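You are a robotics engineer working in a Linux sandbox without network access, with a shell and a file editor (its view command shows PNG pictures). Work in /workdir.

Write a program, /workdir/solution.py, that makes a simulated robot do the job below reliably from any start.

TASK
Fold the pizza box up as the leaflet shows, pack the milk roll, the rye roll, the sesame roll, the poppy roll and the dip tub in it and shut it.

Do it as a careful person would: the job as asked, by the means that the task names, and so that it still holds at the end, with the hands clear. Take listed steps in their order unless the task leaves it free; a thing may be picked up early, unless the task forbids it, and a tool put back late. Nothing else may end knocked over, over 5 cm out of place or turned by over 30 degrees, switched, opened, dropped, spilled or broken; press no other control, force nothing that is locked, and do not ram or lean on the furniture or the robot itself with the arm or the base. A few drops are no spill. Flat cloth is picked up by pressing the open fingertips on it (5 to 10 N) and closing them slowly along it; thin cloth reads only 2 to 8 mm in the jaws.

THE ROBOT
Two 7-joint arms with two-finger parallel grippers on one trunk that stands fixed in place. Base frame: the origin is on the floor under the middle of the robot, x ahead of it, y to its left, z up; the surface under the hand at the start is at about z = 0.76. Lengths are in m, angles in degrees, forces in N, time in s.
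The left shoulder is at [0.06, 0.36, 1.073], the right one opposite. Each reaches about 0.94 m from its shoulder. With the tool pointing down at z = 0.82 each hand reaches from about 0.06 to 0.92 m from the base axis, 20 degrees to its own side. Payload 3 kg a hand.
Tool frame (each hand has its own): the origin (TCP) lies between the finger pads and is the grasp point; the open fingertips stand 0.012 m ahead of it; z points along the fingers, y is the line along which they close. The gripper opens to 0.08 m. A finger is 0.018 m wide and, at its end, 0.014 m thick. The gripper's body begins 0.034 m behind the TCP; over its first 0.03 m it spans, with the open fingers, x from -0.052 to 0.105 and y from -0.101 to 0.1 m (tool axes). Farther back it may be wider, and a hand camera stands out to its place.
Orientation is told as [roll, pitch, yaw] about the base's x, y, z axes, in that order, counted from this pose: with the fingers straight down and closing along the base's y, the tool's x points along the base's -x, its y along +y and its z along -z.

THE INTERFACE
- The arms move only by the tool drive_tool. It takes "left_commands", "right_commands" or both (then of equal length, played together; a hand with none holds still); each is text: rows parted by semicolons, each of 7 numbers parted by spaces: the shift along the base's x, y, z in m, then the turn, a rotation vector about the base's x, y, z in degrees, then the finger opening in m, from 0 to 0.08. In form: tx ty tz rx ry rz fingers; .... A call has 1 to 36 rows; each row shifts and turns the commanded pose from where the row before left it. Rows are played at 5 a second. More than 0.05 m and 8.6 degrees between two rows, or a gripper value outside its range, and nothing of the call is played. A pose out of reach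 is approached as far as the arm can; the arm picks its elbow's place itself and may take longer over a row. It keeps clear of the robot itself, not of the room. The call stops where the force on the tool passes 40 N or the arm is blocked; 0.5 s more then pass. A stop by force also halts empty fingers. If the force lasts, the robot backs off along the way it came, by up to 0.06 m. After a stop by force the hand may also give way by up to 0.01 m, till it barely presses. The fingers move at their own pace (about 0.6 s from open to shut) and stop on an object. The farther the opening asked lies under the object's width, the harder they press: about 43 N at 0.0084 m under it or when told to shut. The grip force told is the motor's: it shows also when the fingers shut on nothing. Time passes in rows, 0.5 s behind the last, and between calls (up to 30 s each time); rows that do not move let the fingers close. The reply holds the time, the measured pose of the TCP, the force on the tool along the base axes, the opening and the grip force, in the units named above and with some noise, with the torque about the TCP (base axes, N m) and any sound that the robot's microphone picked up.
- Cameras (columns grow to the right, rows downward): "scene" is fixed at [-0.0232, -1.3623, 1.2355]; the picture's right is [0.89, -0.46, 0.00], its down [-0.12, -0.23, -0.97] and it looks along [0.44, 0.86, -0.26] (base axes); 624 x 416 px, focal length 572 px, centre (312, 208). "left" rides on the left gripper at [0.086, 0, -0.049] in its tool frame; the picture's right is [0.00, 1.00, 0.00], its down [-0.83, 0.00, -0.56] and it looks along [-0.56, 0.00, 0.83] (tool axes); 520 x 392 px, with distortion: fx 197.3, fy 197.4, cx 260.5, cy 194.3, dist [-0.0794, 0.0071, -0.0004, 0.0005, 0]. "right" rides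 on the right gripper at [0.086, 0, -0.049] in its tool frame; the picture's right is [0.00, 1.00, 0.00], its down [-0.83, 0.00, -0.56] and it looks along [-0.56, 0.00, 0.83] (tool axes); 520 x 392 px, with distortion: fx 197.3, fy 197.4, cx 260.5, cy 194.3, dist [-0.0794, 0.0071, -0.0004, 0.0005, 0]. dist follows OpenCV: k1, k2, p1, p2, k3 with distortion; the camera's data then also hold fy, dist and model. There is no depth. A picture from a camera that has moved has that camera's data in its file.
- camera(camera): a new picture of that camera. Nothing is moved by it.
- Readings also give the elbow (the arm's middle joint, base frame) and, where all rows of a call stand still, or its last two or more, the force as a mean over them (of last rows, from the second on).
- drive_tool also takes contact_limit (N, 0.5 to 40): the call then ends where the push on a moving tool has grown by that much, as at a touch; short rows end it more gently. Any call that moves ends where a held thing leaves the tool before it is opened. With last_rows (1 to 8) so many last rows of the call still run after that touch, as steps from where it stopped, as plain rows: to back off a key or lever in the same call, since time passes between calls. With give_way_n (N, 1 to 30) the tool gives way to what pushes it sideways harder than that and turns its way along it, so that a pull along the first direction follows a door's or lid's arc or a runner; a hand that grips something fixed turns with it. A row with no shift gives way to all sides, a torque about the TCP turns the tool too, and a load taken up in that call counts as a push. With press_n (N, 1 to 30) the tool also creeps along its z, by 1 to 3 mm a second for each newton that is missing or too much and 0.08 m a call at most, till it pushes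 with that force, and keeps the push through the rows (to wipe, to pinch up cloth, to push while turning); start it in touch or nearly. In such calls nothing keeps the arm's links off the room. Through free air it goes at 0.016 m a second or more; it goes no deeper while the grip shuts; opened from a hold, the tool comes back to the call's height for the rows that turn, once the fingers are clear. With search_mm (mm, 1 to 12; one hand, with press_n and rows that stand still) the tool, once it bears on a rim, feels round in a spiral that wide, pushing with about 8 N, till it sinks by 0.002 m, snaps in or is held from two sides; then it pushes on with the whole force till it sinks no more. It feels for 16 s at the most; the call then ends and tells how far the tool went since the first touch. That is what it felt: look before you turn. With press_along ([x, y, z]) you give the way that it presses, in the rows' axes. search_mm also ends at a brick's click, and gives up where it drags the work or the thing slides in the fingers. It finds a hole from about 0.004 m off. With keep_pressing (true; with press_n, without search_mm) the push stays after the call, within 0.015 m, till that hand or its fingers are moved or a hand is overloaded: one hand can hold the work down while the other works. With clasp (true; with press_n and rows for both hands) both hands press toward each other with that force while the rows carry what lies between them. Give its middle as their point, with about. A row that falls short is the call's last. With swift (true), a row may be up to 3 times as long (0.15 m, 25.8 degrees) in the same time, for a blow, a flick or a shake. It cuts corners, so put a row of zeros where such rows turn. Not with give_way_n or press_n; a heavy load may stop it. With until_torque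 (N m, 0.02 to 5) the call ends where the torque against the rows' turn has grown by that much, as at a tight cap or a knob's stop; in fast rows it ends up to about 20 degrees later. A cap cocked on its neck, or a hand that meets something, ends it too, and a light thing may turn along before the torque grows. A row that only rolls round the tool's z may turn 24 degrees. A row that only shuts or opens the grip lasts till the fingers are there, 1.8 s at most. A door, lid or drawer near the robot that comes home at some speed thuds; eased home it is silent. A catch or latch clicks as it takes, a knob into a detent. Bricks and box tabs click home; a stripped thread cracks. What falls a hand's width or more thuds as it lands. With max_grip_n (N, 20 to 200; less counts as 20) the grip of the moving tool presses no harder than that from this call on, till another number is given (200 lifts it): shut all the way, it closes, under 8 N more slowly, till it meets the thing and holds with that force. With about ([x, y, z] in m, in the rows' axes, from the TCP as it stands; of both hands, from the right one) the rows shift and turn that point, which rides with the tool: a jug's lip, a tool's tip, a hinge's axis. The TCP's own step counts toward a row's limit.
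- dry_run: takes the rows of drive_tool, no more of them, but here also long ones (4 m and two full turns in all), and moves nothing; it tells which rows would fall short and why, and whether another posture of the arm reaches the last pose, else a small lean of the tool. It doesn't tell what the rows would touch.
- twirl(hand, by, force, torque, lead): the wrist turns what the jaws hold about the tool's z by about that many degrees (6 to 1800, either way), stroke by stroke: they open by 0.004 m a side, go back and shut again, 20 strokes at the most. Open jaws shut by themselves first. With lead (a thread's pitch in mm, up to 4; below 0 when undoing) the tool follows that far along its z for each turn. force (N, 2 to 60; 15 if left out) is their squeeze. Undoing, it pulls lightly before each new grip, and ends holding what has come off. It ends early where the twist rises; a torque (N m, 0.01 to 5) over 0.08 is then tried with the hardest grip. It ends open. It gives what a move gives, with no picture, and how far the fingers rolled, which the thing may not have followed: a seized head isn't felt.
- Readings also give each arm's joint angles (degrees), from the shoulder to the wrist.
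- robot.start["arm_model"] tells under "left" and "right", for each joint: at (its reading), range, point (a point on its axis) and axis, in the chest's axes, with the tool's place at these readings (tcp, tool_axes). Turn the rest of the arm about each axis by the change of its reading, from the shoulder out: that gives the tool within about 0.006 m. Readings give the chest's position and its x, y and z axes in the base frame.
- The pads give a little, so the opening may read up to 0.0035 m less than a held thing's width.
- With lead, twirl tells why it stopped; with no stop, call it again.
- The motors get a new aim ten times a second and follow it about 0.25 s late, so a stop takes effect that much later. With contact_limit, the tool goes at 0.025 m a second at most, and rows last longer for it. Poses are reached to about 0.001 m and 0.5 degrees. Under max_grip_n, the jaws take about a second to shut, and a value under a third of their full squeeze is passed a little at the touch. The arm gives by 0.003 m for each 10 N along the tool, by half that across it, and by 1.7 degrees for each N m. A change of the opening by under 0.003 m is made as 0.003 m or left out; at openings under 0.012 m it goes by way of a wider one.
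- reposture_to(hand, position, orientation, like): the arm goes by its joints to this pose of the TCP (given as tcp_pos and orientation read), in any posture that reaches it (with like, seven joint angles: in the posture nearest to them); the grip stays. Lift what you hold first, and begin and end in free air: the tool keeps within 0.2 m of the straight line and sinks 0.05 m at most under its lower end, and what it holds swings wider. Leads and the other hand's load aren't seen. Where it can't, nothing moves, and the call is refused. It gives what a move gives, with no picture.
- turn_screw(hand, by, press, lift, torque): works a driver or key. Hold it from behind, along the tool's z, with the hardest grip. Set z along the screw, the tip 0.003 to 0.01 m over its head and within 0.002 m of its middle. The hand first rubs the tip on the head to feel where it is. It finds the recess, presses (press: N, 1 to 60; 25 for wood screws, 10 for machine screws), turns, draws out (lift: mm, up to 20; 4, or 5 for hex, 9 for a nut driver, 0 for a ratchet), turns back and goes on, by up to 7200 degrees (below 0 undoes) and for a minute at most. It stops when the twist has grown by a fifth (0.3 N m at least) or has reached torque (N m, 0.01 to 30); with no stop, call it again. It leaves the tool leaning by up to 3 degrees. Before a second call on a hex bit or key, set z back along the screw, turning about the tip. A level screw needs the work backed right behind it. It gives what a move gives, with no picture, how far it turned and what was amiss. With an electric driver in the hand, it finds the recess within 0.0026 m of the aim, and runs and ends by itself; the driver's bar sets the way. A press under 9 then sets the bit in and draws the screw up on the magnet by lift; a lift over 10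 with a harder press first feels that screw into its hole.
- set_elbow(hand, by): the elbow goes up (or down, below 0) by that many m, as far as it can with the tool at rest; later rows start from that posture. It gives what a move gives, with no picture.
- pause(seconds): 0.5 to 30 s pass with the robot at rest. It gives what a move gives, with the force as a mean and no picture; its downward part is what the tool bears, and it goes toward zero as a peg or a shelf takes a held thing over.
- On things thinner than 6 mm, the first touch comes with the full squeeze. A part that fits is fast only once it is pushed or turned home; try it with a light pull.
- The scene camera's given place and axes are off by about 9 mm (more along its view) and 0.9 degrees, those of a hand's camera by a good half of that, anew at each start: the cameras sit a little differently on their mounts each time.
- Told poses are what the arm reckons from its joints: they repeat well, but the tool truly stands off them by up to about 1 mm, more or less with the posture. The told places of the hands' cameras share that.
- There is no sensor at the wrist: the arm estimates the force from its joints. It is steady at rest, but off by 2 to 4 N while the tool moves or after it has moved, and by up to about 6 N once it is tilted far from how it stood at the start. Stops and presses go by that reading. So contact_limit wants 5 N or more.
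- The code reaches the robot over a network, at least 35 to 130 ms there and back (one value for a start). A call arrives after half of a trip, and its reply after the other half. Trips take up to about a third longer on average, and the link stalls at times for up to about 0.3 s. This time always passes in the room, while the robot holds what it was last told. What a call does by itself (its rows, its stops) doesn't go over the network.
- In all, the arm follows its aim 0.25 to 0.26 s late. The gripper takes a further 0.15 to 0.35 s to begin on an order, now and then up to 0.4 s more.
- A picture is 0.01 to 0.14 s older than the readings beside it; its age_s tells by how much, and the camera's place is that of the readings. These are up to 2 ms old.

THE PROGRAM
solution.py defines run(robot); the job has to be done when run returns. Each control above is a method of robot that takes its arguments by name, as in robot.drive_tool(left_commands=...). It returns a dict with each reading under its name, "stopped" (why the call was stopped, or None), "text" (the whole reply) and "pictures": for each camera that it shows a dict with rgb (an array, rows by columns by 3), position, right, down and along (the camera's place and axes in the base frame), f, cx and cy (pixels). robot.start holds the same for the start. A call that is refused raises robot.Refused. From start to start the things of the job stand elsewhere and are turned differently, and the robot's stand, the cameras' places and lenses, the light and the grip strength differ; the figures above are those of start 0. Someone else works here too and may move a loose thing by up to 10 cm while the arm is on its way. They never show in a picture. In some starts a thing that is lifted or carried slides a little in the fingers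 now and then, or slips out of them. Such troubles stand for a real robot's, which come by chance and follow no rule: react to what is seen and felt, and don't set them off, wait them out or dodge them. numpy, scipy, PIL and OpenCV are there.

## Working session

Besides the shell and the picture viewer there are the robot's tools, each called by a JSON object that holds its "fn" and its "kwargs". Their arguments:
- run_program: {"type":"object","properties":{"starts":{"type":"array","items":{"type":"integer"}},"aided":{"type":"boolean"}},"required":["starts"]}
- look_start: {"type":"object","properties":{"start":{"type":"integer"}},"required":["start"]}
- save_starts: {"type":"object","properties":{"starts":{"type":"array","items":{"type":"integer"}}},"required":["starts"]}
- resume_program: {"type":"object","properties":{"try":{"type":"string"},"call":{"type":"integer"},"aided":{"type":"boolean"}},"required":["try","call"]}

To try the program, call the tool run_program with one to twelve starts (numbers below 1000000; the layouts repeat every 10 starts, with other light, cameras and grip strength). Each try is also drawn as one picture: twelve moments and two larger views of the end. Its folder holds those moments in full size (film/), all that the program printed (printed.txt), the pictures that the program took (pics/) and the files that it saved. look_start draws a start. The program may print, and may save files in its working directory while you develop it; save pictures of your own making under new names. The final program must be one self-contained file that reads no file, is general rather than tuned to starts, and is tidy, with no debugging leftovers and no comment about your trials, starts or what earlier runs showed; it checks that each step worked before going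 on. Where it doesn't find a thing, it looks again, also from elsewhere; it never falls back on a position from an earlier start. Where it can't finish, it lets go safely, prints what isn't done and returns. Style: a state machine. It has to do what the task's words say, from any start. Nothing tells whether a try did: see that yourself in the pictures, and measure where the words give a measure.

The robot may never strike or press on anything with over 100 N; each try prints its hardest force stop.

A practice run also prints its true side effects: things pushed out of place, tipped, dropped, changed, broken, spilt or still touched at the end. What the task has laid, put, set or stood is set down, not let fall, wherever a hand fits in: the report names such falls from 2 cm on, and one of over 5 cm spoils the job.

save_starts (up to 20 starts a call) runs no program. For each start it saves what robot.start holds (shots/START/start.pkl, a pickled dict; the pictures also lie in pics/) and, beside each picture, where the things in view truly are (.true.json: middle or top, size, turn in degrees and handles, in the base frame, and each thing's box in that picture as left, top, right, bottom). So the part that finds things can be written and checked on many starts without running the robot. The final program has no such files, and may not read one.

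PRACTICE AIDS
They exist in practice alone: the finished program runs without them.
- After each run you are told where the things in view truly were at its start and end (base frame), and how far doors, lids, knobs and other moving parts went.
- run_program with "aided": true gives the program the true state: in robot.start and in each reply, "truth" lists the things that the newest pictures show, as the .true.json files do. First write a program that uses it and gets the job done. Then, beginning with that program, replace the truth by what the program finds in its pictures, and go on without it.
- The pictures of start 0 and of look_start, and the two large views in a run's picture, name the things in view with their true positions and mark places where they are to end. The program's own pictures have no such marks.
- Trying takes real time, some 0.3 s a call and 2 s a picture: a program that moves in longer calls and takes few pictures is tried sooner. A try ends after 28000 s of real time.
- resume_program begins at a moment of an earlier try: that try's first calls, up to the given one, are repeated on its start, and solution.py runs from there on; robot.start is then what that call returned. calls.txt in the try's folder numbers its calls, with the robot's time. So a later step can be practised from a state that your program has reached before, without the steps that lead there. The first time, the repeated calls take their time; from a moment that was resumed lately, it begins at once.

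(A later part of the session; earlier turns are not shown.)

{"fn": "run_program", "kwargs": {"starts": [5100,5101,5112,5103,5104,5105,5106,5107,5108,5109], "aided": true}}

```text
start 5100: the program ran to its end; ended at 852 s after 465 calls; force stops 0; side effects: none; picture: runs/149_start5100/film.png
truly, at the start (base frame, m): pizza box middle [0.604, -0.255, 0.761], turned -178.0 degrees; milk roll middle [0.475, 0.112, 0.782], turned -80.0 degrees; pizza box inside top [0.604, -0.256, 0.763], turned -178.0 degrees; rye roll middle [0.489, 0.03, 0.781], turned -55.0 degrees; sesame roll middle [0.56, 0.127, 0.781], turned -30.0 degrees; poppy roll middle [0.574, 0.044, 0.781], turned -5.0 degrees; dip tub middle [0.669, 0.04, 0.773], turned -88.0 degrees; pizza box leaflet middle [0.829, 0.158, 0.893], turned -79.0 degrees; pizza box right side middle [0.486, -0.258, 0.761], turned to 0.0 degrees (shut 90.0, open 0.0); bread board middle [0.525, 0.078, 0.764], turned -80.0 degrees; pizza box right back ear middle [0.49, -0.381, 0.761], turned to 0.0 degrees (shut 90.0, open 0.0); pizza box back wall middle [0.608, -0.378, 0.761], turned to -0.0 degrees (shut 90.0, open 0.0); pizza box right front ear middle [0.482, -0.136, 0.761], turned to -0.0 degrees (shut 90.0, open 0.0); pizza box front wall middle [0.6, -0.131, 0.761], turned to -0.0 degrees (shut 90.0, open 0.0); pizza box wall top middle [0.599, -0.101, 0.761], turned to -0.0 degrees (shut 90.0, open 0.0); pizza box right lid wing middle [0.504, -0.503, 0.761], turned to 0.0 degrees (shut 90.0, open 0.0)
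truly, at the end (base frame, m): pizza box wall top middle [0.512, -0.053, 0.815], turned to 88.5 degrees (shut 90.0, open 0.0); pizza box lid middle [0.514, -0.154, 0.813], turned to 93.2 degrees (shut 90.0, open 0.0); pizza box lid flap middle [0.512, -0.062, 0.789], turned to 86.5 degrees (shut 90.0, open 0.0); pizza box inner wall middle [0.512, -0.057, 0.789], turned to 90.7 degrees (shut 90.0, open 0.0); pizza box front wall middle [0.512, -0.05, 0.788], turned to 89.5 degrees (shut 90.0, open 0.0); pizza box right side middle [0.422, -0.148, 0.788], turned to 89.6 degrees (shut 90.0, open 0.0); pizza box left lid wing middle [0.6, -0.149, 0.792], turned to 91.8 degrees (shut 90.0, open 0.0); pizza box left side middle [0.605, -0.146, 0.788], turned to 90.1 degrees (shut 90.0, open 0.0); pizza box back wall middle [0.515, -0.244, 0.788], turned to 87.7 degrees (shut 90.0, open 0.0); bread board middle [0.525, 0.078, 0.764], turned -80.0 degrees; pizza box leaflet middle [0.829, 0.158, 0.893], turned -79.0 degrees
truly, parts that move: pizza box right side turns from 90 (shut) to 0 (open) degrees: 0 at the start, 0 to 155.1 on the way, 89.6 at the end; pizza box right back ear turns from 90 (shut) to 0 (open) degrees: 0 at the start, -58.9 to 162 on the way, 89.5 at the end; pizza box back wall turns from 90 (shut) to 0 (open) degrees: -0 at the start, -1.8 to 90.5 on the way, 87.7 at the end; pizza box right front ear turns from 90 (shut) to 0 (open) degrees: -0 at the start, -52.1 to 160.7 on the way, 89.6 at the end; pizza box front wall turns from 90 (shut) to 0 (open) degrees: -0 at the start, -0.3 to 90.5 on the way, 89.5 at the end; pizza box wall top turns from 90 (shut) to 0 (open) degrees: -0 at the start, -0 to 97.5 on the way, 88.5 at the end; pizza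 box right lid wing turns from 90 (shut) to 0 (open) degrees: 0 at the start, 0 to 172 on the way, 92.5 at the end; pizza box left side turns from 90 (shut) to 0 (open) degrees: 0 at the start, -0.1 to 156.5 on the way, 90.1 at the end
   ~ offsets {'left': [3.1, -0.8, 1.5], 'right': [-2.0, 1.7, -2.3]}

start 5101: the program ran to its end; ended at 915 s after 491 calls; force stops 1, the hardest at 40 N; side effects: none; picture: runs/149_start5101/film.png
truly, at the start (base frame, m): pizza box middle [0.627, -0.154, 0.761], turned 165.0 degrees; milk roll middle [0.487, 0.222, 0.782], turned -90.0 degrees; pizza box inside top [0.626, -0.155, 0.763], turned 165.0 degrees; rye roll middle [0.487, 0.138, 0.781], turned -65.0 degrees; sesame roll middle [0.573, 0.222, 0.781], turned -40.0 degrees; poppy roll middle [0.573, 0.138, 0.781], turned -15.0 degrees; dip tub middle [0.671, 0.109, 0.773], turned -81.0 degrees; pizza box right side middle [0.513, -0.124, 0.761], turned to 0.0 degrees (shut 90.0, open 0.0); pizza box right back ear middle [0.482, -0.243, 0.761], turned to 0.0 degrees (shut 90.0, open 0.0); pizza box back wall middle [0.596, -0.273, 0.761], turned to -0.0 degrees (shut 90.0, open 0.0); pizza box right front ear middle [0.543, -0.005, 0.761], turned to -0.0 degrees (shut 90.0, open 0.0); pizza box right lid wing middle [0.461, -0.363, 0.761], turned to 0.0 degrees (shut 90.0, open 0.0); pizza box front wall middle [0.658, -0.034, 0.761], turned to -0.0 degrees (shut 90.0, open 0.0); pizza box lid middle [0.566, -0.387, 0.761], turned to 0.0 degrees (shut 90.0, open 0.0); pizza box left side middle [0.741, -0.183, 0.761], turned to 0.0 degrees (shut 90.0, open 0.0); pizza box wall top middle [0.665, -0.005, 0.761], turned to -0.0 degrees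 (shut 90.0, open 0.0)
truly, at the end (base frame, m): pizza box wall top middle [0.516, -0.01, 0.815], turned to 87.7 degrees (shut 90.0, open 0.0); pizza box lid middle [0.516, -0.111, 0.813], turned to 93.0 degrees (shut 90.0, open 0.0); pizza box lid flap middle [0.516, -0.018, 0.79], turned to 86.7 degrees (shut 90.0, open 0.0); pizza box inner wall middle [0.516, -0.014, 0.789], turned to 91.6 degrees (shut 90.0, open 0.0); pizza box front wall middle [0.517, -0.007, 0.788], turned to 89.5 degrees (shut 90.0, open 0.0); pizza box right side middle [0.424, -0.103, 0.788], turned to 89.5 degrees (shut 90.0, open 0.0); pizza box left lid wing middle [0.603, -0.108, 0.792], turned to 91.0 degrees (shut 90.0, open 0.0); pizza box left side middle [0.608, -0.104, 0.788], turned to 89.8 degrees (shut 90.0, open 0.0); pizza box back wall middle [0.516, -0.201, 0.788], turned to 87.7 degrees (shut 90.0, open 0.0); bread board middle [0.53, 0.18, 0.764], turned -90.0 degrees
truly, parts that move: pizza box right side turns from 90 (shut) to 0 (open) degrees: 0 at the start, 0 to 155.5 on the way, 89.5 at the end; pizza box right back ear turns from 90 (shut) to 0 (open) degrees: 0 at the start, -60.3 to 161.1 on the way, 89.5 at the end; pizza box back wall turns from 90 (shut) to 0 (open) degrees: -0 at the start, -0.1 to 90.5 on the way, 87.7 at the end; pizza box right front ear turns from 90 (shut) to 0 (open) degrees: -0 at the start, -52.8 to 162.6 on the way, 89.6 at the end; pizza box right lid wing turns from 90 (shut) to 0 (open) degrees: 0 at the start, 0 to 172 on the way, 92.1 at the end; pizza box front wall turns from 90 (shut) to 0 (open) degrees: -0 at the start, -0.4 to 90.5 on the way, 89.5 at the end; pizza box lid turns from 90 (shut) to 0 (open) degrees: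 0 at the start, -2.1 to 93 on the way, 93 at the end; pizza box left side turns from 90 (shut) to 0 (open) degrees: 0 at the start, -0.1 to 156.6 on the way, 89.8 at the end
   ~ offsets {'left': [0.5, -3.4, 0.3], 'right': [2.4, -1.3, 2.2]}
   ! 193 inner_wall stopped in row 8 (left hand): the force on the tool passed its limit at 40 N (the readings
inner_wall: stopped in row 8 (left hand): the force on the tool passed its limit at 40 N (the readings are from after the stop)

start 5112: the program ran to its end; ended at 914 s after 491 calls; force stops 0; side effects: none; picture: runs/149_start5112/film.png
truly, at the start (base frame, m): pizza box middle [0.549, -0.22, 0.761], turned -157.0 degrees; milk roll middle [0.437, 0.172, 0.782], turned -90.0 degrees; pizza box inside top [0.55, -0.221, 0.763], turned -157.0 degrees; rye roll middle [0.437, 0.088, 0.781], turned -65.0 degrees; sesame roll middle [0.523, 0.172, 0.781], turned -40.0 degrees; poppy roll middle [0.523, 0.088, 0.781], turned -15.0 degrees; dip tub middle [0.62, 0.086, 0.773], turned -82.0 degrees; pizza box left side middle [0.658, -0.173, 0.761], turned to 0.0 degrees (shut 90.0, open 0.0); pizza box left back ear middle [0.706, -0.286, 0.761], turned to 0.0 degrees (shut 90.0, open 0.0); pizza box back wall middle [0.598, -0.333, 0.761], turned to -0.0 degrees (shut 90.0, open 0.0); pizza box left front ear middle [0.609, -0.061, 0.761], turned to -0.0 degrees (shut 90.0, open 0.0); pizza box front wall middle [0.501, -0.107, 0.761], turned to -0.0 degrees (shut 90.0, open 0.0); bread board middle [0.48, 0.13, 0.764], turned -90.0 degrees; pizza box wall top middle [0.489, -0.079, 0.761], turned to -0.0 degrees (shut 90.0, open 0.0); pizza box right side middle [0.441, -0.266, 0.761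], turned to 0.0 degrees (shut 90.0, open 0.0); pizza box right back ear middle [0.489, -0.379, 0.761], turned to 0.0 degrees (shut 90.0, open 0.0)
truly, at the end (base frame, m): pizza box wall top middle [0.511, -0.008, 0.815], turned to 88.5 degrees (shut 90.0, open 0.0); pizza box lid middle [0.509, -0.109, 0.814], turned to 92.8 degrees (shut 90.0, open 0.0); pizza box lid flap middle [0.511, -0.016, 0.791], turned to 86.9 degrees (shut 90.0, open 0.0); pizza box inner wall middle [0.511, -0.012, 0.789], turned to 90.7 degrees (shut 90.0, open 0.0); pizza box front wall middle [0.511, -0.005, 0.788], turned to 89.5 degrees (shut 90.0, open 0.0); pizza box right lid wing middle [0.423, -0.104, 0.793], turned to 91.3 degrees (shut 90.0, open 0.0); pizza box left lid wing middle [0.596, -0.107, 0.793], turned to 91.6 degrees (shut 90.0, open 0.0); pizza box right side middle [0.418, -0.1, 0.788], turned to 89.9 degrees (shut 90.0, open 0.0); pizza box left side middle [0.601, -0.103, 0.788], turned to 90.1 degrees (shut 90.0, open 0.0); pizza box back wall middle [0.508, -0.199, 0.788], turned to 87.6 degrees (shut 90.0, open 0.0); bread board middle [0.48, 0.13, 0.764], turned -90.0 degrees; pizza box leaflet middle [0.78, 0.21, 0.893], turned -75.0 degrees
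truly, parts that move: pizza box left side turns from 90 (shut) to 0 (open) degrees: 0 at the start, -0.1 to 156.7 on the way, 90.1 at the end; pizza box left back ear turns from 90 (shut) to 0 (open) degrees: 0 at the start, -55.6 to 162.8 on the way, 89.5 at the end; pizza box back wall turns from 90 (shut) to 0 (open) degrees: -0 at the start, -0.1 to 90.5 on the way, 87.6 at the end; pizza box left front ear turns from 90 (shut) to 0 (open) degrees: -0 at the start, -64.5 to 163.3 on the way, 89.6 at the end; pizza box front wall turns from 90 (shut) to 0 (open) degrees: -0 at the start, -0.4 to 90.5 on the way, 89.5 at the end; pizza box wall top turns from 90 (shut) to 0 (open) degrees: -0 at the start, -0 to 97.1 on the way, 88.5 at the end; pizza box right side turns from 90 (shut) to 0 (open) degrees: 0 at the start, 0 to 155.4 on the way, 89.9 at the end; pizza box right back ear turns from 90 (shut) to 0 (open) degrees: 0 at the start, -60.3 to 164.3 on the way, 89.5 at the end
   ~ offsets {'left': [-2.7, 2.1, 0.8], 'right': [-2.4, -2.3, 1.2]}

start 5103: the program ran to its end; ended at 923 s after 489 calls; force stops 0; side effects: none; picture: runs/149_start5103/film.png
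truly, at the start (base frame, m): pizza box middle [0.608, -0.288, 0.761], turned -171.0 degrees; milk roll middle [0.47, 0.145, 0.782], turned -77.0 degrees; pizza box inside top [0.608, -0.29, 0.763], turned -171.0 degrees; rye roll middle [0.488, 0.063, 0.781], turned -52.0 degrees; sesame roll middle [0.554, 0.164, 0.781], turned -27.0 degrees; poppy roll middle [0.572, 0.082, 0.781], turned -2.0 degrees; dip tub middle [0.671, 0.062, 0.773], turned -99.0 degrees; pizza box back wall middle [0.628, -0.41, 0.761], turned to -0.0 degrees (shut 90.0, open 0.0); pizza box right side middle [0.491, -0.307, 0.761], turned to 0.0 degrees (shut 90.0, open 0.0); pizza box right back ear middle [0.511, -0.428, 0.761], turned to 0.0 degrees (shut 90.0, open 0.0); pizza box left side middle [0.725, -0.269, 0.761], turned to 0.0 degrees (shut 90.0, open 0.0); pizza box left back ear middle [0.744, -0.39, 0.761], turned to 0.0 degrees (shut 90.0, open 0.0); pizza box front wall middle [0.588, -0.166, 0.761], turned to -0.0 degrees (shut 90.0, open 0.0); pizza box right front ear middle [0.472, -0.186, 0.761], turned to -0.0 degrees (shut 90.0, open 0.0); pizza box wall top middle [0.583, -0.137, 0.761], turned to -0.0 degrees (shut 90.0, open 0.0); pizza box leaflet middle [0.83, 0.16, 0.893], turned -75.0 degrees
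truly, at the end (base frame, m): pizza box wall top middle [0.514, -0.016, 0.815], turned to 88.1 degrees (shut 90.0, open 0.0); pizza box lid middle [0.514, -0.116, 0.814], turned to 92.9 degrees (shut 90.0, open 0.0); pizza box lid flap middle [0.514, -0.024, 0.791], turned to 86.8 degrees (shut 90.0, open 0.0); pizza box inner wall middle [0.514, -0.02, 0.789], turned to 91.2 degrees (shut 90.0, open 0.0); pizza box front wall middle [0.514, -0.012, 0.788], turned to 89.5 degrees (shut 90.0, open 0.0); pizza box right lid wing middle [0.427, -0.113, 0.793], turned to 92.1 degrees (shut 90.0, open 0.0); pizza box left lid wing middle [0.6, -0.113, 0.793], turned to 91.6 degrees (shut 90.0, open 0.0); pizza box right side middle [0.422, -0.109, 0.788], turned to 89.7 degrees (shut 90.0, open 0.0); pizza box left side middle [0.605, -0.11, 0.788], turned to 89.8 degrees (shut 90.0, open 0.0); pizza box back wall middle [0.513, -0.207, 0.788], turned to 87.6 degrees (shut 90.0, open 0.0); bread board middle [0.521, 0.114, 0.764], turned -77.0 degrees; pizza box leaflet middle [0.83, 0.16, 0.893], turned -75.0 degrees
truly, parts that move: pizza box back wall turns from 90 (shut) to 0 (open) degrees: -0 at the start, -0.1 to 90.5 on the way, 87.6 at the end; pizza box right side turns from 90 (shut) to 0 (open) degrees: 0 at the start, 0 to 155.3 on the way, 89.7 at the end; pizza box right back ear turns from 90 (shut) to 0 (open) degrees: 0 at the start, -59.8 to 161.8 on the way, 89.5 at the end; pizza box left side turns from 90 (shut) to 0 (open) degrees: 0 at the start, -0.1 to 156.6 on the way, 89.8 at the end; pizza box left back ear turns from 90 (shut) to 0 (open) degrees: 0 at the start, -55.4 to 162 on the way, 89.5 at the end; pizza box front wall turns from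 90 (shut) to 0 (open) degrees: -0 at the start, -0.2 to 90.5 on the way, 89.5 at the end; pizza box right front ear turns from 90 (shut) to 0 (open) degrees: -0 at the start, -52.5 to 161.9 on the way, 89.6 at the end; pizza box wall top turns from 90 (shut) to 0 (open) degrees: -0 at the start, -0 to 97.6 on the way, 88.1 at the end
   ~ offsets {'left': [-1.0, -2.4, 2.4], 'right': [0.0, -2.4, -2.6]}
   ! refused 186 front_wall reposture_to left it found no way there; nothing moved [[58.4, -2.0, 4.7, 144.5, -64.5, 37.1, -64.0], [-86.6, 59.5, 69.3, 148.2, -89.4, 53.5, -123.9]]
front_wall: it found no way there; nothing moved

start 5104: the program ran to its end; ended at 915 s after 474 calls; force stops 0; side effects: none; picture: runs/149_start5104/film.png
truly, at the start (base frame, m): pizza box middle [0.563, -0.32, 0.761], turned -164.0 degrees; milk roll middle [0.487, 0.072, 0.782], turned -90.0 degrees; pizza box inside top [0.564, -0.322, 0.763], turned -164.0 degrees; rye roll middle [0.487, -0.012, 0.781], turned -65.0 degrees; sesame roll middle [0.573, 0.072, 0.781], turned -40.0 degrees; poppy roll middle [0.573, -0.012, 0.781], turned -15.0 degrees; dip tub middle [0.666, -0.011, 0.773], turned -77.0 degrees; pizza box right side middle [0.449, -0.352, 0.761], turned to 0.0 degrees (shut 90.0, open 0.0); pizza box right front ear middle [0.417, -0.234, 0.761], turned to -0.0 degrees (shut 90.0, open 0.0); bread board middle [0.53, 0.03, 0.764], turned -90.0 degrees; pizza box front wall middle [0.53, -0.201, 0.761], turned to -0.0 degrees (shut 90.0, open 0.0); pizza box right back ear middle [0.483, -0.47, 0.761], turned to 0.0 degrees (shut 90.0, open 0.0); pizza box wall top middle [0.522, -0.172, 0.761], turned to -0.0 degrees (shut 90.0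, open 0.0); pizza box inner wall middle [0.514, -0.144, 0.761], turned to 0.0 degrees (shut 90.0, open 0.0); pizza box back wall middle [0.596, -0.439, 0.761], turned to -0.0 degrees (shut 90.0, open 0.0); pizza box leaflet middle [0.83, 0.11, 0.893], turned -75.0 degrees
truly, at the end (base frame, m): pizza box wall top middle [0.517, -0.089, 0.815], turned to 87.9 degrees (shut 90.0, open 0.0); pizza box lid middle [0.514, -0.189, 0.813], turned to 93.1 degrees (shut 90.0, open 0.0); pizza box lid flap middle [0.517, -0.097, 0.79], turned to 86.7 degrees (shut 90.0, open 0.0); pizza box inner wall middle [0.517, -0.092, 0.789], turned to 91.4 degrees (shut 90.0, open 0.0); pizza box front wall middle [0.517, -0.085, 0.788], turned to 89.5 degrees (shut 90.0, open 0.0); pizza box right lid wing middle [0.427, -0.183, 0.792], turned to 91.2 degrees (shut 90.0, open 0.0); pizza box right side middle [0.422, -0.179, 0.788], turned to 89.8 degrees (shut 90.0, open 0.0); pizza box left side middle [0.605, -0.185, 0.788], turned to 90.2 degrees (shut 90.0, open 0.0); pizza box back wall middle [0.511, -0.28, 0.788], turned to 87.7 degrees (shut 90.0, open 0.0); bread board middle [0.53, 0.03, 0.764], turned -90.0 degrees; pizza box leaflet middle [0.83, 0.11, 0.893], turned -75.0 degrees
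truly, parts that move: pizza box right side turns from 90 (shut) to 0 (open) degrees: 0 at the start, 0 to 155.3 on the way, 89.8 at the end; pizza box right front ear turns from 90 (shut) to 0 (open) degrees: -0 at the start, -52.7 to 162 on the way, 89.6 at the end; pizza box front wall turns from 90 (shut) to 0 (open) degrees: -0 at the start, -0.1 to 90.5 on the way, 89.5 at the end; pizza box right back ear turns from 90 (shut) to 0 (open) degrees: 0 at the start, -59.8 to 162 on the way, 89.5 at the end; pizza box wall top turns from 90 (shut) to 0 (open) degrees: -0 at the start, -0 to 97.4 on the way, 87.9 at the end; pizza box inner wall turns from 90 (shut) to 0 (open) degrees: 0 at the start, 0 to 107.1 on the way, 91.4 at the end; pizza box back wall turns from 90 (shut) to 0 (open) degrees: -0 at the start, -0.1 to 90.5 on the way, 87.7 at the end; pizza box left side turns from 90 (shut) to 0 (open) degrees: 0 at the start, -0.1 to 156.3 on the way, 90.2 at the end
   ~ offsets {'left': [2.4, 2.4, 0.6], 'right': [-1.9, 1.1, -2.7]}

start 5105: the program ran to its end; ended at 882 s after 468 calls; force stops 0; side effects: none; picture: runs/149_start5105/film.png
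truly, at the start (base frame, m): pizza box middle [0.717, -0.247, 0.761], turned -176.0 degrees; milk roll middle [0.582, 0.175, 0.782], turned -87.0 degrees; pizza box inside top [0.717, -0.248, 0.763], turned -176.0 degrees; rye roll middle [0.587, 0.092, 0.781], turned -62.0 degrees; sesame roll middle [0.668, 0.18, 0.781], turned -37.0 degrees; poppy roll middle [0.672, 0.096, 0.781], turned -12.0 degrees; dip tub middle [0.775, 0.09, 0.773], turned -90.0 degrees; bread board middle [0.627, 0.136, 0.764], turned -87.0 degrees; pizza box right side middle [0.599, -0.256, 0.761], turned to 0.0 degrees (shut 90.0, open 0.0); pizza box leaflet middle [0.93, 0.21, 0.893], turned -75.0 degrees; pizza box right front ear middle [0.59, -0.133, 0.761], turned to -0.0 degrees (shut 90.0, open 0.0); pizza box right back ear middle [0.608, -0.378, 0.761], turned to 0.0 degrees (shut 90.0, open 0.0)
truly, at the end (base frame, m): pizza box wall top middle [0.617, -0.013, 0.815], turned to 88.0 degrees (shut 90.0, open 0.0); pizza box lid middle [0.615, -0.114, 0.814], turned to 92.8 degrees (shut 90.0, open 0.0); pizza box lid flap middle [0.616, -0.022, 0.791], turned to 87.0 degrees (shut 90.0, open 0.0); pizza box inner wall middle [0.616, -0.017, 0.789], turned to 91.2 degrees (shut 90.0, open 0.0); pizza box front wall middle [0.617, -0.01, 0.788], turned to 89.5 degrees (shut 90.0, open 0.0); pizza box right lid wing middle [0.529, -0.11, 0.793], turned to 92.2 degrees (shut 90.0, open 0.0); pizza box right side middle [0.524, -0.106, 0.788], turned to 89.8 degrees (shut 90.0, open 0.0); pizza box left side middle [0.707, -0.108, 0.788], turned to 90.1 degrees (shut 90.0, open 0.0); pizza box back wall middle [0.614, -0.205, 0.788], turned to 87.6 degrees (shut 90.0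, open 0.0); bread board middle [0.627, 0.136, 0.764], turned -87.0 degrees; pizza box leaflet middle [0.93, 0.21, 0.893], turned -75.0 degrees
truly, parts that move: pizza box right side turns from 90 (shut) to 0 (open) degrees: 0 at the start, 0 to 155.5 on the way, 89.8 at the end; pizza box right front ear turns from 90 (shut) to 0 (open) degrees: -0 at the start, -52.8 to 163.1 on the way, 89.6 at the end; pizza box right back ear turns from 90 (shut) to 0 (open) degrees: 0 at the start, -60.6 to 161.8 on the way, 89.5 at the end; pizza box front wall turns from 90 (shut) to 0 (open) degrees: -0 at the start, -0.5 to 90.5 on the way, 89.5 at the end; pizza box wall top turns from 90 (shut) to 0 (open) degrees: -0 at the start, -0 to 97.7 on the way, 88 at the end; pizza box inner wall turns from 90 (shut) to 0 (open) degrees: -0 at the start, -0 to 110 on the way, 91.2 at the end; pizza box back wall turns from 90 (shut) to 0 (open) degrees: -0 at the start, -1.5 to 90.5 on the way, 87.6 at the end; pizza box right lid wing turns from 90 (shut) to 0 (open) degrees: 0 at the start, 0 to 172 on the way, 92.2 at the end
   ~ offsets {'left': [1.5, 3.0, 1.1], 'right': [1.2, 2.4, -2.3]}

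start 5106: the program ran to its end; ended at 898 s after 480 calls; force stops 0; side effects: none; picture: runs/149_start5106/film.png
truly, at the start (base frame, m): pizza box middle [0.552, -0.187, 0.761], turned 150.0 degrees; milk roll middle [0.435, 0.242, 0.782], turned -88.0 degrees; pizza box inside top [0.551, -0.189, 0.763], turned 150.0 degrees; rye roll middle [0.439, 0.158, 0.781], turned -63.0 degrees; sesame roll middle [0.521, 0.246, 0.781], turned -38.0 degrees; poppy roll middle [0.525, 0.162, 0.781], turned -13.0 degrees; dip tub middle [0.625, 0.14, 0.773], turned -90.0 degrees; pizza box leaflet middle [0.78, 0.26, 0.893], turned -75.0 degrees; bread board middle [0.48, 0.202, 0.764], turned -88.0 degrees; pizza box left side middle [0.655, -0.246, 0.761], turned to 0.0 degrees (shut 90.0, open 0.0); pizza box left back ear middle [0.595, -0.352, 0.761], turned to 0.0 degrees (shut 90.0, open 0.0); pizza box back wall middle [0.491, -0.295, 0.761], turned to -0.0 degrees (shut 90.0, open 0.0); pizza box left front ear middle [0.715, -0.139, 0.761], turned to -0.0 degrees (shut 90.0, open 0.0); pizza box front wall middle [0.613, -0.08, 0.761], turned to -0.0 degrees (shut 90.0, open 0.0); pizza box right side middle [0.449, -0.129, 0.761], turned to 0.0 degrees (shut 90.0, open 0.0); pizza box wall top middle [0.628, -0.054, 0.761], turned to -0.0 degrees (shut 90.0, open 0.0)
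truly, at the end (base frame, m): pizza box wall top middle [0.508, -0.014, 0.815], turned to 88.6 degrees (shut 90.0, open 0.0); pizza box lid middle [0.508, -0.114, 0.814], turned to 92.9 degrees (shut 90.0, open 0.0); pizza box lid flap middle [0.508, -0.022, 0.791], turned to 86.8 degrees (shut 90.0, open 0.0); pizza box inner wall middle [0.508, -0.017, 0.789], turned to 90.6 degrees (shut 90.0, open 0.0); pizza box front wall middle [0.508, -0.01, 0.788], turned to 89.5 degrees (shut 90.0, open 0.0); pizza box right lid wing middle [0.421, -0.111, 0.793], turned to 91.8 degrees (shut 90.0, open 0.0); pizza box right side middle [0.416, -0.107, 0.788], turned to 89.6 degrees (shut 90.0, open 0.0); pizza box left lid wing middle [0.594, -0.111, 0.793], turned to 91.4 degrees (shut 90.0, open 0.0); pizza box left side middle [0.599, -0.107, 0.788], turned to 89.9 degrees (shut 90.0, open 0.0); pizza box back wall middle [0.508, -0.205, 0.788], turned to 87.7 degrees (shut 90.0, open 0.0); bread board middle [0.48, 0.202, 0.764], turned -87.0 degrees; pizza box leaflet middle [0.78, 0.26, 0.893], turned -75.0 degrees
truly, parts that move: pizza box left side turns from 90 (shut) to 0 (open) degrees: 0 at the start, -0.1 to 156.5 on the way, 89.9 at the end; pizza box left back ear turns from 90 (shut) to 0 (open) degrees: 0 at the start, -55.2 to 161.4 on the way, 89.5 at the end; pizza box back wall turns from 90 (shut) to 0 (open) degrees: -0 at the start, -0.1 to 90.5 on the way, 87.7 at the end; pizza box left front ear turns from 90 (shut) to 0 (open) degrees: -0 at the start, -63.7 to 163.2 on the way, 89.6 at the end; pizza box front wall turns from 90 (shut) to 0 (open) degrees: -0 at the start, -0.5 to 90.5 on the way, 89.5 at the end; pizza box right side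 turns from 90 (shut) to 0 (open) degrees: 0 at the start, 0 to 155.4 on the way, 89.6 at the end; pizza box wall top turns from 90 (shut) to 0 (open) degrees: -0 at the start, -0 to 97.8 on the way, 88.6 at the end; pizza box right back ear turns from 90 (shut) to 0 (open) degrees: 0 at the start, -60.1 to 161.6 on the way, 89.5 at the end
   ~ offsets {'left': [-0.9, 1.3, 3.1], 'right': [-1.3, 3.2, 0.2]}

start 5107: the program ran to its end; ended at 894 s after 474 calls; force stops 0; side effects: none; picture: runs/149_start5107/film.png
truly, at the start (base frame, m): pizza box middle [0.586, -0.151, 0.761], turned -171.0 degrees; milk roll middle [0.487, 0.222, 0.782], turned -90.0 degrees; pizza box inside top [0.587, -0.153, 0.763], turned -171.0 degrees; rye roll middle [0.487, 0.138, 0.781], turned -65.0 degrees; sesame roll middle [0.573, 0.222, 0.781], turned -40.0 degrees; poppy roll middle [0.573, 0.138, 0.781], turned -15.0 degrees; dip tub middle [0.667, 0.129, 0.773], turned -85.0 degrees; bread board middle [0.53, 0.18, 0.764], turned -90.0 degrees; pizza box left side middle [0.703, -0.132, 0.761], turned to 0.0 degrees (shut 90.0, open 0.0); pizza box back wall middle [0.606, -0.273, 0.761], turned to -0.0 degrees (shut 90.0, open 0.0); pizza box left back ear middle [0.723, -0.253, 0.761], turned to 0.0 degrees (shut 90.0, open 0.0); pizza box inner wall middle [0.556, 0.029, 0.761], turned to -0.0 degrees (shut 90.0, open 0.0); pizza box right side middle [0.47, -0.17, 0.761], turned to 0.0 degrees (shut 90.0, open 0.0); pizza box right back ear middle [0.49, -0.291, 0.761], turned to 0.0 degrees (shut 90.0, open 0.0); pizza box front wall middle [0.566, -0.029, 0.761], turned to -0.0 degrees (shut 90.0, open 0.0); pizza box left front ear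 middle [0.683, -0.011, 0.761], turned to -0.0 degrees (shut 90.0, open 0.0)
truly, at the end (base frame, m): pizza box wall top middle [0.52, -0.009, 0.815], turned to 89.0 degrees (shut 90.0, open 0.0); pizza box lid middle [0.519, -0.109, 0.814], turned to 92.9 degrees (shut 90.0, open 0.0); pizza box lid flap middle [0.52, -0.017, 0.791], turned to 86.9 degrees (shut 90.0, open 0.0); pizza box inner wall middle [0.52, -0.012, 0.789], turned to 90.2 degrees (shut 90.0, open 0.0); pizza box front wall middle [0.52, -0.005, 0.788], turned to 89.5 degrees (shut 90.0, open 0.0); pizza box right lid wing middle [0.433, -0.105, 0.793], turned to 92.1 degrees (shut 90.0, open 0.0); pizza box right side middle [0.427, -0.101, 0.788], turned to 89.6 degrees (shut 90.0, open 0.0); pizza box left lid wing middle [0.605, -0.107, 0.793], turned to 91.6 degrees (shut 90.0, open 0.0); pizza box left side middle [0.61, -0.103, 0.788], turned to 89.9 degrees (shut 90.0, open 0.0); pizza box back wall middle [0.518, -0.2, 0.788], turned to 87.6 degrees (shut 90.0, open 0.0); bread board middle [0.53, 0.18, 0.764], turned -90.0 degrees; pizza box leaflet middle [0.819, 0.258, 0.893], turned -80.0 degrees
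truly, parts that move: pizza box left side turns from 90 (shut) to 0 (open) degrees: 0 at the start, -0.1 to 156.7 on the way, 89.9 at the end; pizza box back wall turns from 90 (shut) to 0 (open) degrees: -0 at the start, -0.1 to 90.5 on the way, 87.6 at the end; pizza box left back ear turns from 90 (shut) to 0 (open) degrees: 0 at the start, -55.5 to 162.3 on the way, 89.5 at the end; pizza box inner wall turns from 90 (shut) to 0 (open) degrees: -0 at the start, -0 to 108.5 on the way, 90.2 at the end; pizza box right side turns from 90 (shut) to 0 (open) degrees: 0 at the start, 0 to 155.5 on the way, 89.6 at the end; pizza box right back ear turns from 90 (shut) to 0 (open) degrees: 0 at the start, -60.3 to 161.4 on the way, 89.5 at the end; pizza box front wall turns from 90 (shut) to 0 (open) degrees: -0 at the start, -0.3 to 90.5 on the way, 89.5 at the end; pizza box left front ear turns from 90 (shut) to 0 (open) degrees: -0 at the start, -64.3 to 162.4 on the way, 89.6 at the end
   ~ offsets {'left': [-1.8, -3.0, -0.2], 'right': [0.4, -3.2, 1.3]}

start 5108: the program ran to its end; ended at 864 s after 459 calls; force stops 0; side effects: none; picture: runs/149_start5108/film.png
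truly, at the start (base frame, m): pizza box middle [0.614, -0.148, 0.761], turned -175.0 degrees; milk roll middle [0.479, 0.215, 0.782], turned -83.0 degrees; pizza box inside top [0.614, -0.15, 0.763], turned -175.0 degrees; rye roll middle [0.49, 0.132, 0.781], turned -58.0 degrees; sesame roll middle [0.564, 0.226, 0.781], turned -33.0 degrees; poppy roll middle [0.575, 0.143, 0.781], turned -8.0 degrees; dip tub middle [0.668, 0.147, 0.773], turned -91.0 degrees; pizza box back wall middle [0.624, -0.271, 0.761], turned to -0.0 degrees (shut 90.0, open 0.0); pizza box right side middle [0.496, -0.158, 0.761], turned to 0.0 degrees (shut 90.0, open 0.0); pizza box right back ear middle [0.506, -0.28, 0.761], turned to 0.0 degrees (shut 90.0, open 0.0); bread board middle [0.527, 0.179, 0.764], turned -83.0 degrees; pizza box left side middle [0.731, -0.139, 0.761], turned to 0.0 degrees (shut 90.0, open 0.0); pizza box left back ear middle [0.741, -0.261, 0.761], turned to 0.0 degrees (shut 90.0, open 0.0); pizza box front wall middle [0.603, -0.025, 0.761], turned to -0.0 degrees (shut 90.0, open 0.0); pizza box lid middle [0.633, -0.389, 0.761], turned to 0.0 degrees (shut 90.0, open 0.0); pizza box right front ear middle [0.486, -0.036, 0.761], turned to -0.0 degrees (shut 90.0, open 0.0)
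truly, at the end (base frame, m): pizza box wall top middle [0.513, -0.008, 0.815], turned to 88.6 degrees (shut 90.0, open 0.0); pizza box lid middle [0.512, -0.109, 0.813], turned to 93.1 degrees (shut 90.0, open 0.0); pizza box lid flap middle [0.513, -0.016, 0.79], turned to 86.7 degrees (shut 90.0, open 0.0); pizza box inner wall middle [0.513, -0.012, 0.789], turned to 90.6 degrees (shut 90.0, open 0.0); pizza box front wall middle [0.513, -0.005, 0.788], turned to 89.5 degrees (shut 90.0, open 0.0); pizza box right lid wing middle [0.426, -0.105, 0.792], turned to 91.9 degrees (shut 90.0, open 0.0); pizza box right side middle [0.42, -0.101, 0.788], turned to 89.6 degrees (shut 90.0, open 0.0); pizza box left lid wing middle [0.599, -0.106, 0.792], turned to 91.4 degrees (shut 90.0, open 0.0); pizza box left side middle [0.604, -0.102, 0.788], turned to 89.7 degrees (shut 90.0, open 0.0); pizza box back wall middle [0.512, -0.199, 0.788], turned to 87.7 degrees (shut 90.0, open 0.0); bread board middle [0.527, 0.179, 0.764], turned -83.0 degrees
truly, parts that move: pizza box back wall turns from 90 (shut) to 0 (open) degrees: -0 at the start, -0.1 to 90.5 on the way, 87.7 at the end; pizza box right side turns from 90 (shut) to 0 (open) degrees: 0 at the start, 0 to 155.1 on the way, 89.6 at the end; pizza box right back ear turns from 90 (shut) to 0 (open) degrees: 0 at the start, -59.3 to 161.9 on the way, 89.5 at the end; pizza box left side turns from 90 (shut) to 0 (open) degrees: 0 at the start, -0.1 to 156.3 on the way, 89.7 at the end; pizza box left back ear turns from 90 (shut) to 0 (open) degrees: 0 at the start, -54.6 to 162.5 on the way, 89.5 at the end; pizza box front wall turns from 90 (shut) to 0 (open) degrees: -0 at the start, -0.2 to 90.5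 on the way, 89.5 at the end; pizza box lid turns from 90 (shut) to 0 (open) degrees: 0 at the start, -1.9 to 93.1 on the way, 93.1 at the end; pizza box right front ear turns from 90 (shut) to 0 (open) degrees: -0 at the start, -51.7 to 160.2 on the way, 89.6 at the end
   ~ offsets {'left': [2.1, -2.6, -1.0], 'right': [-2.5, -0.5, -2.4]}

start 5109: the program ran to its end; ended at 908 s after 488 calls; force stops 0; side effects: none; picture: runs/149_start5109/film.png
truly, at the start (base frame, m): pizza box middle [0.676, -0.15, 0.761], turned -165.0 degrees; milk roll middle [0.584, 0.204, 0.782], turned -92.0 degrees; pizza box inside top [0.676, -0.152, 0.763], turned -165.0 degrees; rye roll middle [0.581, 0.12, 0.781], turned -67.0 degrees; sesame roll middle [0.67, 0.201, 0.781], turned -42.0 degrees; poppy roll middle [0.667, 0.117, 0.781], turned -17.0 degrees; dip tub middle [0.766, 0.132, 0.773], turned -91.0 degrees; pizza box right side middle [0.562, -0.182, 0.761], turned to 0.0 degrees (shut 90.0, open 0.0); pizza box right back ear middle [0.595, -0.3, 0.761], turned to 0.0 degrees (shut 90.0, open 0.0); pizza box right front ear middle [0.529, -0.063, 0.761], turned to -0.0 degrees (shut 90.0, open 0.0); pizza box back wall middle [0.709, -0.269, 0.761], turned to -0.0 degrees (shut 90.0, open 0.0); pizza box front wall middle [0.643, -0.031, 0.761], turned to -0.0 degrees (shut 90.0, open 0.0); pizza box wall top middle [0.635, -0.002, 0.761], turned to -0.0 degrees (shut 90.0, open 0.0); bread board middle [0.626, 0.161, 0.764], turned -92.0 degrees; pizza box inner wall middle [0.627, 0.026, 0.761], turned to -0.0 degrees (shut 90.0, open 0.0); pizza box right lid wing middle [0.637, -0.415, 0.761], turned to 0.0 degrees (shut 90.0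, open 0.0)
truly, at the end (base frame, m): pizza box wall top middle [0.619, -0.013, 0.815], turned to 88.2 degrees (shut 90.0, open 0.0); pizza box lid middle [0.62, -0.114, 0.814], turned to 92.6 degrees (shut 90.0, open 0.0); pizza box lid flap middle [0.619, -0.021, 0.791], turned to 87.1 degrees (shut 90.0, open 0.0); pizza box inner wall middle [0.619, -0.017, 0.789], turned to 91.1 degrees (shut 90.0, open 0.0); pizza box front wall middle [0.619, -0.01, 0.788], turned to 89.5 degrees (shut 90.0, open 0.0); pizza box right lid wing middle [0.533, -0.11, 0.793], turned to 91.4 degrees (shut 90.0, open 0.0); pizza box left lid wing middle [0.706, -0.11, 0.793], turned to 91.5 degrees (shut 90.0, open 0.0); pizza box right side middle [0.528, -0.107, 0.788], turned to 89.6 degrees (shut 90.0, open 0.0); pizza box left side middle [0.711, -0.106, 0.788], turned to 90.2 degrees (shut 90.0, open 0.0); pizza box back wall middle [0.62, -0.204, 0.788], turned to 87.6 degrees (shut 90.0, open 0.0); bread board middle [0.626, 0.161, 0.764], turned -92.0 degrees
truly, parts that move: pizza box right side turns from 90 (shut) to 0 (open) degrees: 0 at the start, 0 to 155.2 on the way, 89.6 at the end; pizza box right back ear turns from 90 (shut) to 0 (open) degrees: 0 at the start, -59.6 to 161.5 on the way, 89.5 at the end; pizza box right front ear turns from 90 (shut) to 0 (open) degrees: -0 at the start, -52.6 to 161.2 on the way, 89.6 at the end; pizza box back wall turns from 90 (shut) to 0 (open) degrees: -0 at the start, -0.1 to 90.5 on the way, 87.6 at the end; pizza box front wall turns from 90 (shut) to 0 (open) degrees: -0 at the start, -0.5 to 90.5 on the way, 89.5 at the end; pizza box wall top turns from 90 (shut) to 0 (open) degrees: -0 at the start, -0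 to 97.1 on the way, 88.2 at the end; pizza box inner wall turns from 90 (shut) to 0 (open) degrees: -0 at the start, -0 to 110.4 on the way, 91.1 at the end; pizza box right lid wing turns from 90 (shut) to 0 (open) degrees: 0 at the start, 0 to 172 on the way, 91.4 at the end
   ~ offsets {'left': [-3.3, -0.9, -0.9], 'right': [-1.3, 2.8, 1.6]}
   ! 386 stow stopped in row 1 (left hand): the held thing left the tool; the commanded pose is now the
```

```bash
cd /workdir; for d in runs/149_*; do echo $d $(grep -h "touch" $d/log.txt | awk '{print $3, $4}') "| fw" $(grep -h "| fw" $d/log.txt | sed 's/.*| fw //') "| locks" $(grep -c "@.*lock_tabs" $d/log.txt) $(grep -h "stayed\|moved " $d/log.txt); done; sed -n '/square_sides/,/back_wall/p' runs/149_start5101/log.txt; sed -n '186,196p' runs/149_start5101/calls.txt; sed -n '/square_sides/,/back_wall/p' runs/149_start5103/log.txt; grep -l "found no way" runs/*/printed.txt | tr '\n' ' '
```

```text
runs/149_start5100 right -2.1 right -2.1 left 2.1 | fw 39/? | locks 1
runs/149_start5101 right 1.9 right 2.1 right 2.3 left 0.6 | fw 40/? 33/90 wt 81/70 iw 71/108 | locks 1
runs/149_start5103 right -2.5 right -2.7 right -2.5 left 2.4 | fw 41/39 | locks 1 ! refused 186 front_wall reposture_to left it found no way there; nothing moved [[58.4, -2.0, 4.7, 144.5, -64.5, 37.1, -64.0], [-86.6, 59.5, 69.3, 148.2, -89.4, 53.5, -123.9]]
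runs/149_start5104 right -2.6 right -2.6 right -2.4 left 0.6 | fw 37/? | locks 1
runs/149_start5105 right -1.9 right -1.9 left 1.4 | fw 40/? | locks 1
runs/149_start5106 right 0.5 right 0.4 right 0.4 right 0.5 left 3.1 | fw 40/? | locks 1
runs/149_start5107 right 1.6 right 1.6 right 1.7 left -0.3 | fw 41/? | locks 1
runs/149_start5108 right -2.3 right -2.2 left -0.3 | fw 39/? | locks 1
runs/149_start5109 right 1.6 right 1.9 right 1.7 left -0.5 | fw 39/? | locks 2
runs/149_start5112 right 1.3 right 1.4 right 1.4 left 1.2 | fw -1/0 42/? | locks 1
@165 square_sides
   look 175 (0.448 -0.197 0.2) err 0.8 -2.2 0.1 179/194 | sn 90/? sf 90/?
@175 front_wall
   look 187 (0.450 -0.196 -0.7) err 1.9 -3.8 0.3 72/73 | fw 40/?
@187 inner_wall
   ! 193 inner_wall stopped in row 8 (left hand): the force on the tool passed its limit at 40 N (the readings
inner_wall: stopped in row 8 (left hand): the force on the tool passed its limit at 40 N (the readings are from after the stop)
   look 202 (0.449 -0.197 -0.8) err 1.8 0.8 0.1 167/213 | fw 33/90 wt 81/70 iw 71/108
@202 inner_wall
@211 lock_tabs
   look 231 (0.449 -0.196 -0.8) err 2.0 -3.6 0.2 171/203 | 
@231 back_wall
186 380.0 s drive_tool
187 380.1 s camera
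188 385.3 s drive_tool
189 388.7 s drive_tool
190 393.0 s drive_tool
191 396.6 s drive_tool
192 397.4 s drive_tool
193 400.2 s drive_tool
194 403.1 s drive_tool
195 404.0 s drive_tool
196 405.5 s drive_tool
@167 square_sides
   look 177 (0.446 -0.239 0.2) err -1.0 -1.4 -0.2 192/196 | sn 90/? sf 91/?
@177 front_wall
   ! refused 186 front_wall reposture_to left it found no way there; nothing moved [[58.4, -2.0, 4.7, 144.5, -64.5, 37.1, -64.0], [-86.6, 59.5, 69.3, 148.2, -89.4, 53.5, -123.9]]
front_wall: it found no way there; nothing moved
   look 193 (0.448 -0.238 -0.9) err -0.8 -1.3 0.2 174/193 | fw 41/39
@193 front_wall
@193 inner_wall
@203 lock_tabs
   look 220 (0.449 -0.237 -0.8) err -0.3 -1.3 -0.1 203/204 | 
@220 back_wall
runs/071_start1/printed.txt runs/082_start27/printed.txt runs/092_start1046/printed.txt runs/097_start1046/printed.txt runs/124_start3023/printed.txt runs/140_start4025/printed.txt runs/149_start5103/printed.txt 
```

```bash
cd /workdir && grep -H "passed its limit" runs/09[0-9]*/printed.txt runs/1*/printed.txt | grep -v "   !" | cut -c6-110; ls -d runs/09[0-9]* runs/1* | wc -l; grep -n "def measure_box" -B2 -A42 fin/c_see.py
```

```text
100_start2004/printed.txt:back_ears: stopped in row 20 (right hand): the force on the tool passed its lim
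101_start2004/printed.txt:stopped in row 20 (right hand): the force on the tool passed its limit at 40 N 
102_start2022/printed.txt:inner_wall: stopped in row 5 (right hand): the force on the tool passed its lim
102_start2022/printed.txt:inner_wall: stopped in row 6 (left hand): the force on the tool passed its limi
102_start2022/printed.txt:inner_wall: stopped in row 7 (left hand): the force on the tool passed its limi
102_start2022/printed.txt:inner_wall: stopped in row 7 (left hand): the force on the tool passed its limi
104_start2022/printed.txt:end L [-1.  2.  3.] R [ 2. -1. -0.] w 0.0209 f 32 tcp [-1.  87.3 30. ] [-1.4 -0
106_start2026/printed.txt:inner_wall: stopped in row 5 (left hand): the force on the tool passed its limi
106_start2026/printed.txt:inner_wall: stopped in row 5 (left hand): the force on the tool passed its limi
106_start2026/printed.txt:inner_wall: stopped in row 12 (left hand): the force on the tool passed its lim
107_start2026/printed.txt:inner_wall: stopped in row 4 (left hand): the force on the tool passed its limi
115_start3094/printed.txt:square_wings: stopped in row 11 (right hand): the force on the tool passed its 
115_start3094/printed.txt:square_wings: stopped in row 10 (right hand): the force on the tool passed its 
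115_start3094/printed.txt:square_wings: stopped in row 10 (left hand): the force on the tool passed its l
124_start3075/printed.txt:tuck_flap: stopped in row 2 (right hand): the force on the tool passed its limi
131_start3026/printed.txt:square_wings: stopped in row 3 (right hand): the force on the tool passed its l
131_start3026/printed.txt:turn_back: stopped in row 5 (right hand): the force on the tool passed its limi
131_start3026/printed.txt:turn_back: stopped in row 5 (right hand): the force on the tool passed its limi
133_start3075/printed.txt:grasp: stopped in row 7 (left hand): the force on the tool passed its limit at 
133_start3075/printed.txt:grasp: stopped in row 7 (left hand): the force on the tool passed its limit at 
133_start3075/printed.txt:grasp: stopped in row 7 (left hand): the force on the tool passed its limit at 
133_start3075/printed.txt:grasp: stopped in row 7 (left hand): the force on the tool passed its limit at 
133_start3075/printed.txt:grasp: stopped in row 7 (left hand): the force on the tool passed its limit at 
133_start3075/printed.txt:grasp: stopped in row 7 (left hand): the force on the tool passed its limit at 
133_start3075/printed.txt:grasp: stopped in row 7 (left hand): the force on the tool passed its limit at 
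133_start3075/printed.txt:grasp: stopped in row 7 (left hand): the force on the tool passed its limit at 
133_start3075/printed.txt:grasp: stopped in row 7 (left hand): the force on the tool passed its limit at 
148_start5109/printed.txt:inner_wall: stopped in row 21 (left hand): the force on the tool passed its lim
149_start5101/printed.txt:inner_wall: stopped in row 8 (left hand): the force on the tool passed its limi
165
184-
185-
186:def measure_box(views, frame, angles, creases):
187-    """Fits the box, and sweeps each of these creases in case it stands far from where it should."""
188-    fitted, bends = fit_box(views, frame, angles, creases)
189-    angles = dict(angles)
190-
191-    def merit(name, angle):
192-        confirmed, total = agreement(views, fitted, {**bends, name: angle})
193-        return confirmed - 0.3 * total
194-
195-    for name in creases:
196-        best = max(np.arange(-36, 125, 4), key=lambda angle: merit(name, angle))
197-        if merit(name, best) > merit(name, bends[name]) + 8:
198-            angles[name] = best
199-            fitted, bends = fit_box(views, fitted, angles, creases)
200-    for name in set(creases) & set(EARS):
201-        bends[name] = max(np.arange(-40, 125, 3), key=lambda angle: rim_contrast(views, fitted, {**bends, name: angle}, name))
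202-    return fitted, bends
203-
204-
205-def search_box(views, frame, angles, shift, swing):
206-    """The place within `shift` and `swing` of a frame where the box's outline parts card from table best."""
207-    grid = np.arange(-shift, shift + 1e-6, 0.012)
208-    places = np.stack(np.meshgrid(frame.x + grid, frame.y + grid, [TABLE_Z]), -1).reshape(-1, 1, 3).astype(np.float32)
209-    turns = frame.angle + np.arange(-swing, swing + 1e-6, 4.0)
210-    scores = np.zeros((len(turns), len(places)))
211-    for view in views:
212-        bright = view.rgb[..., 0] > 0.45 * np.percentile(view.rgb[..., 0], 80)
213-        warm = tints(view.rgb)[..., 0] > 0.3
214-        colour = cv2.GaussianBlur(bright * np.where(warm, 1, -1).astype(np.float32), (0, 0), 2)
215-        colour[[0, -1]], colour[:, [0, -1]] = 0, 0
216-        if any(angles.values()):
217-            _, _, out, points = silhouette(view, frame, angles)
218-        else:
219-            points, out = flat_outline()
220-        keep = slice(0, None, max(1, len(points) // 60))
221-        for i, angle in enumerate(turns if len(points) else ()):
222-            inner, outer = (view.sample(colour, view.project(places + (points + step * out)[keep] @ turn((0, 0, 1), angle).T))
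223-                            for step in (-0.012, 0.012))
224-            scores[i] += np.minimum(inner, -outer).clip(0).sum(1)
225-    i, k = np.unravel_index(scores.argmax(), scores.shape)
226-    return Frame(float(places[k, 0, 0]), float(places[k, 0, 1]), wrap(turns[i]))
227-
228-
```

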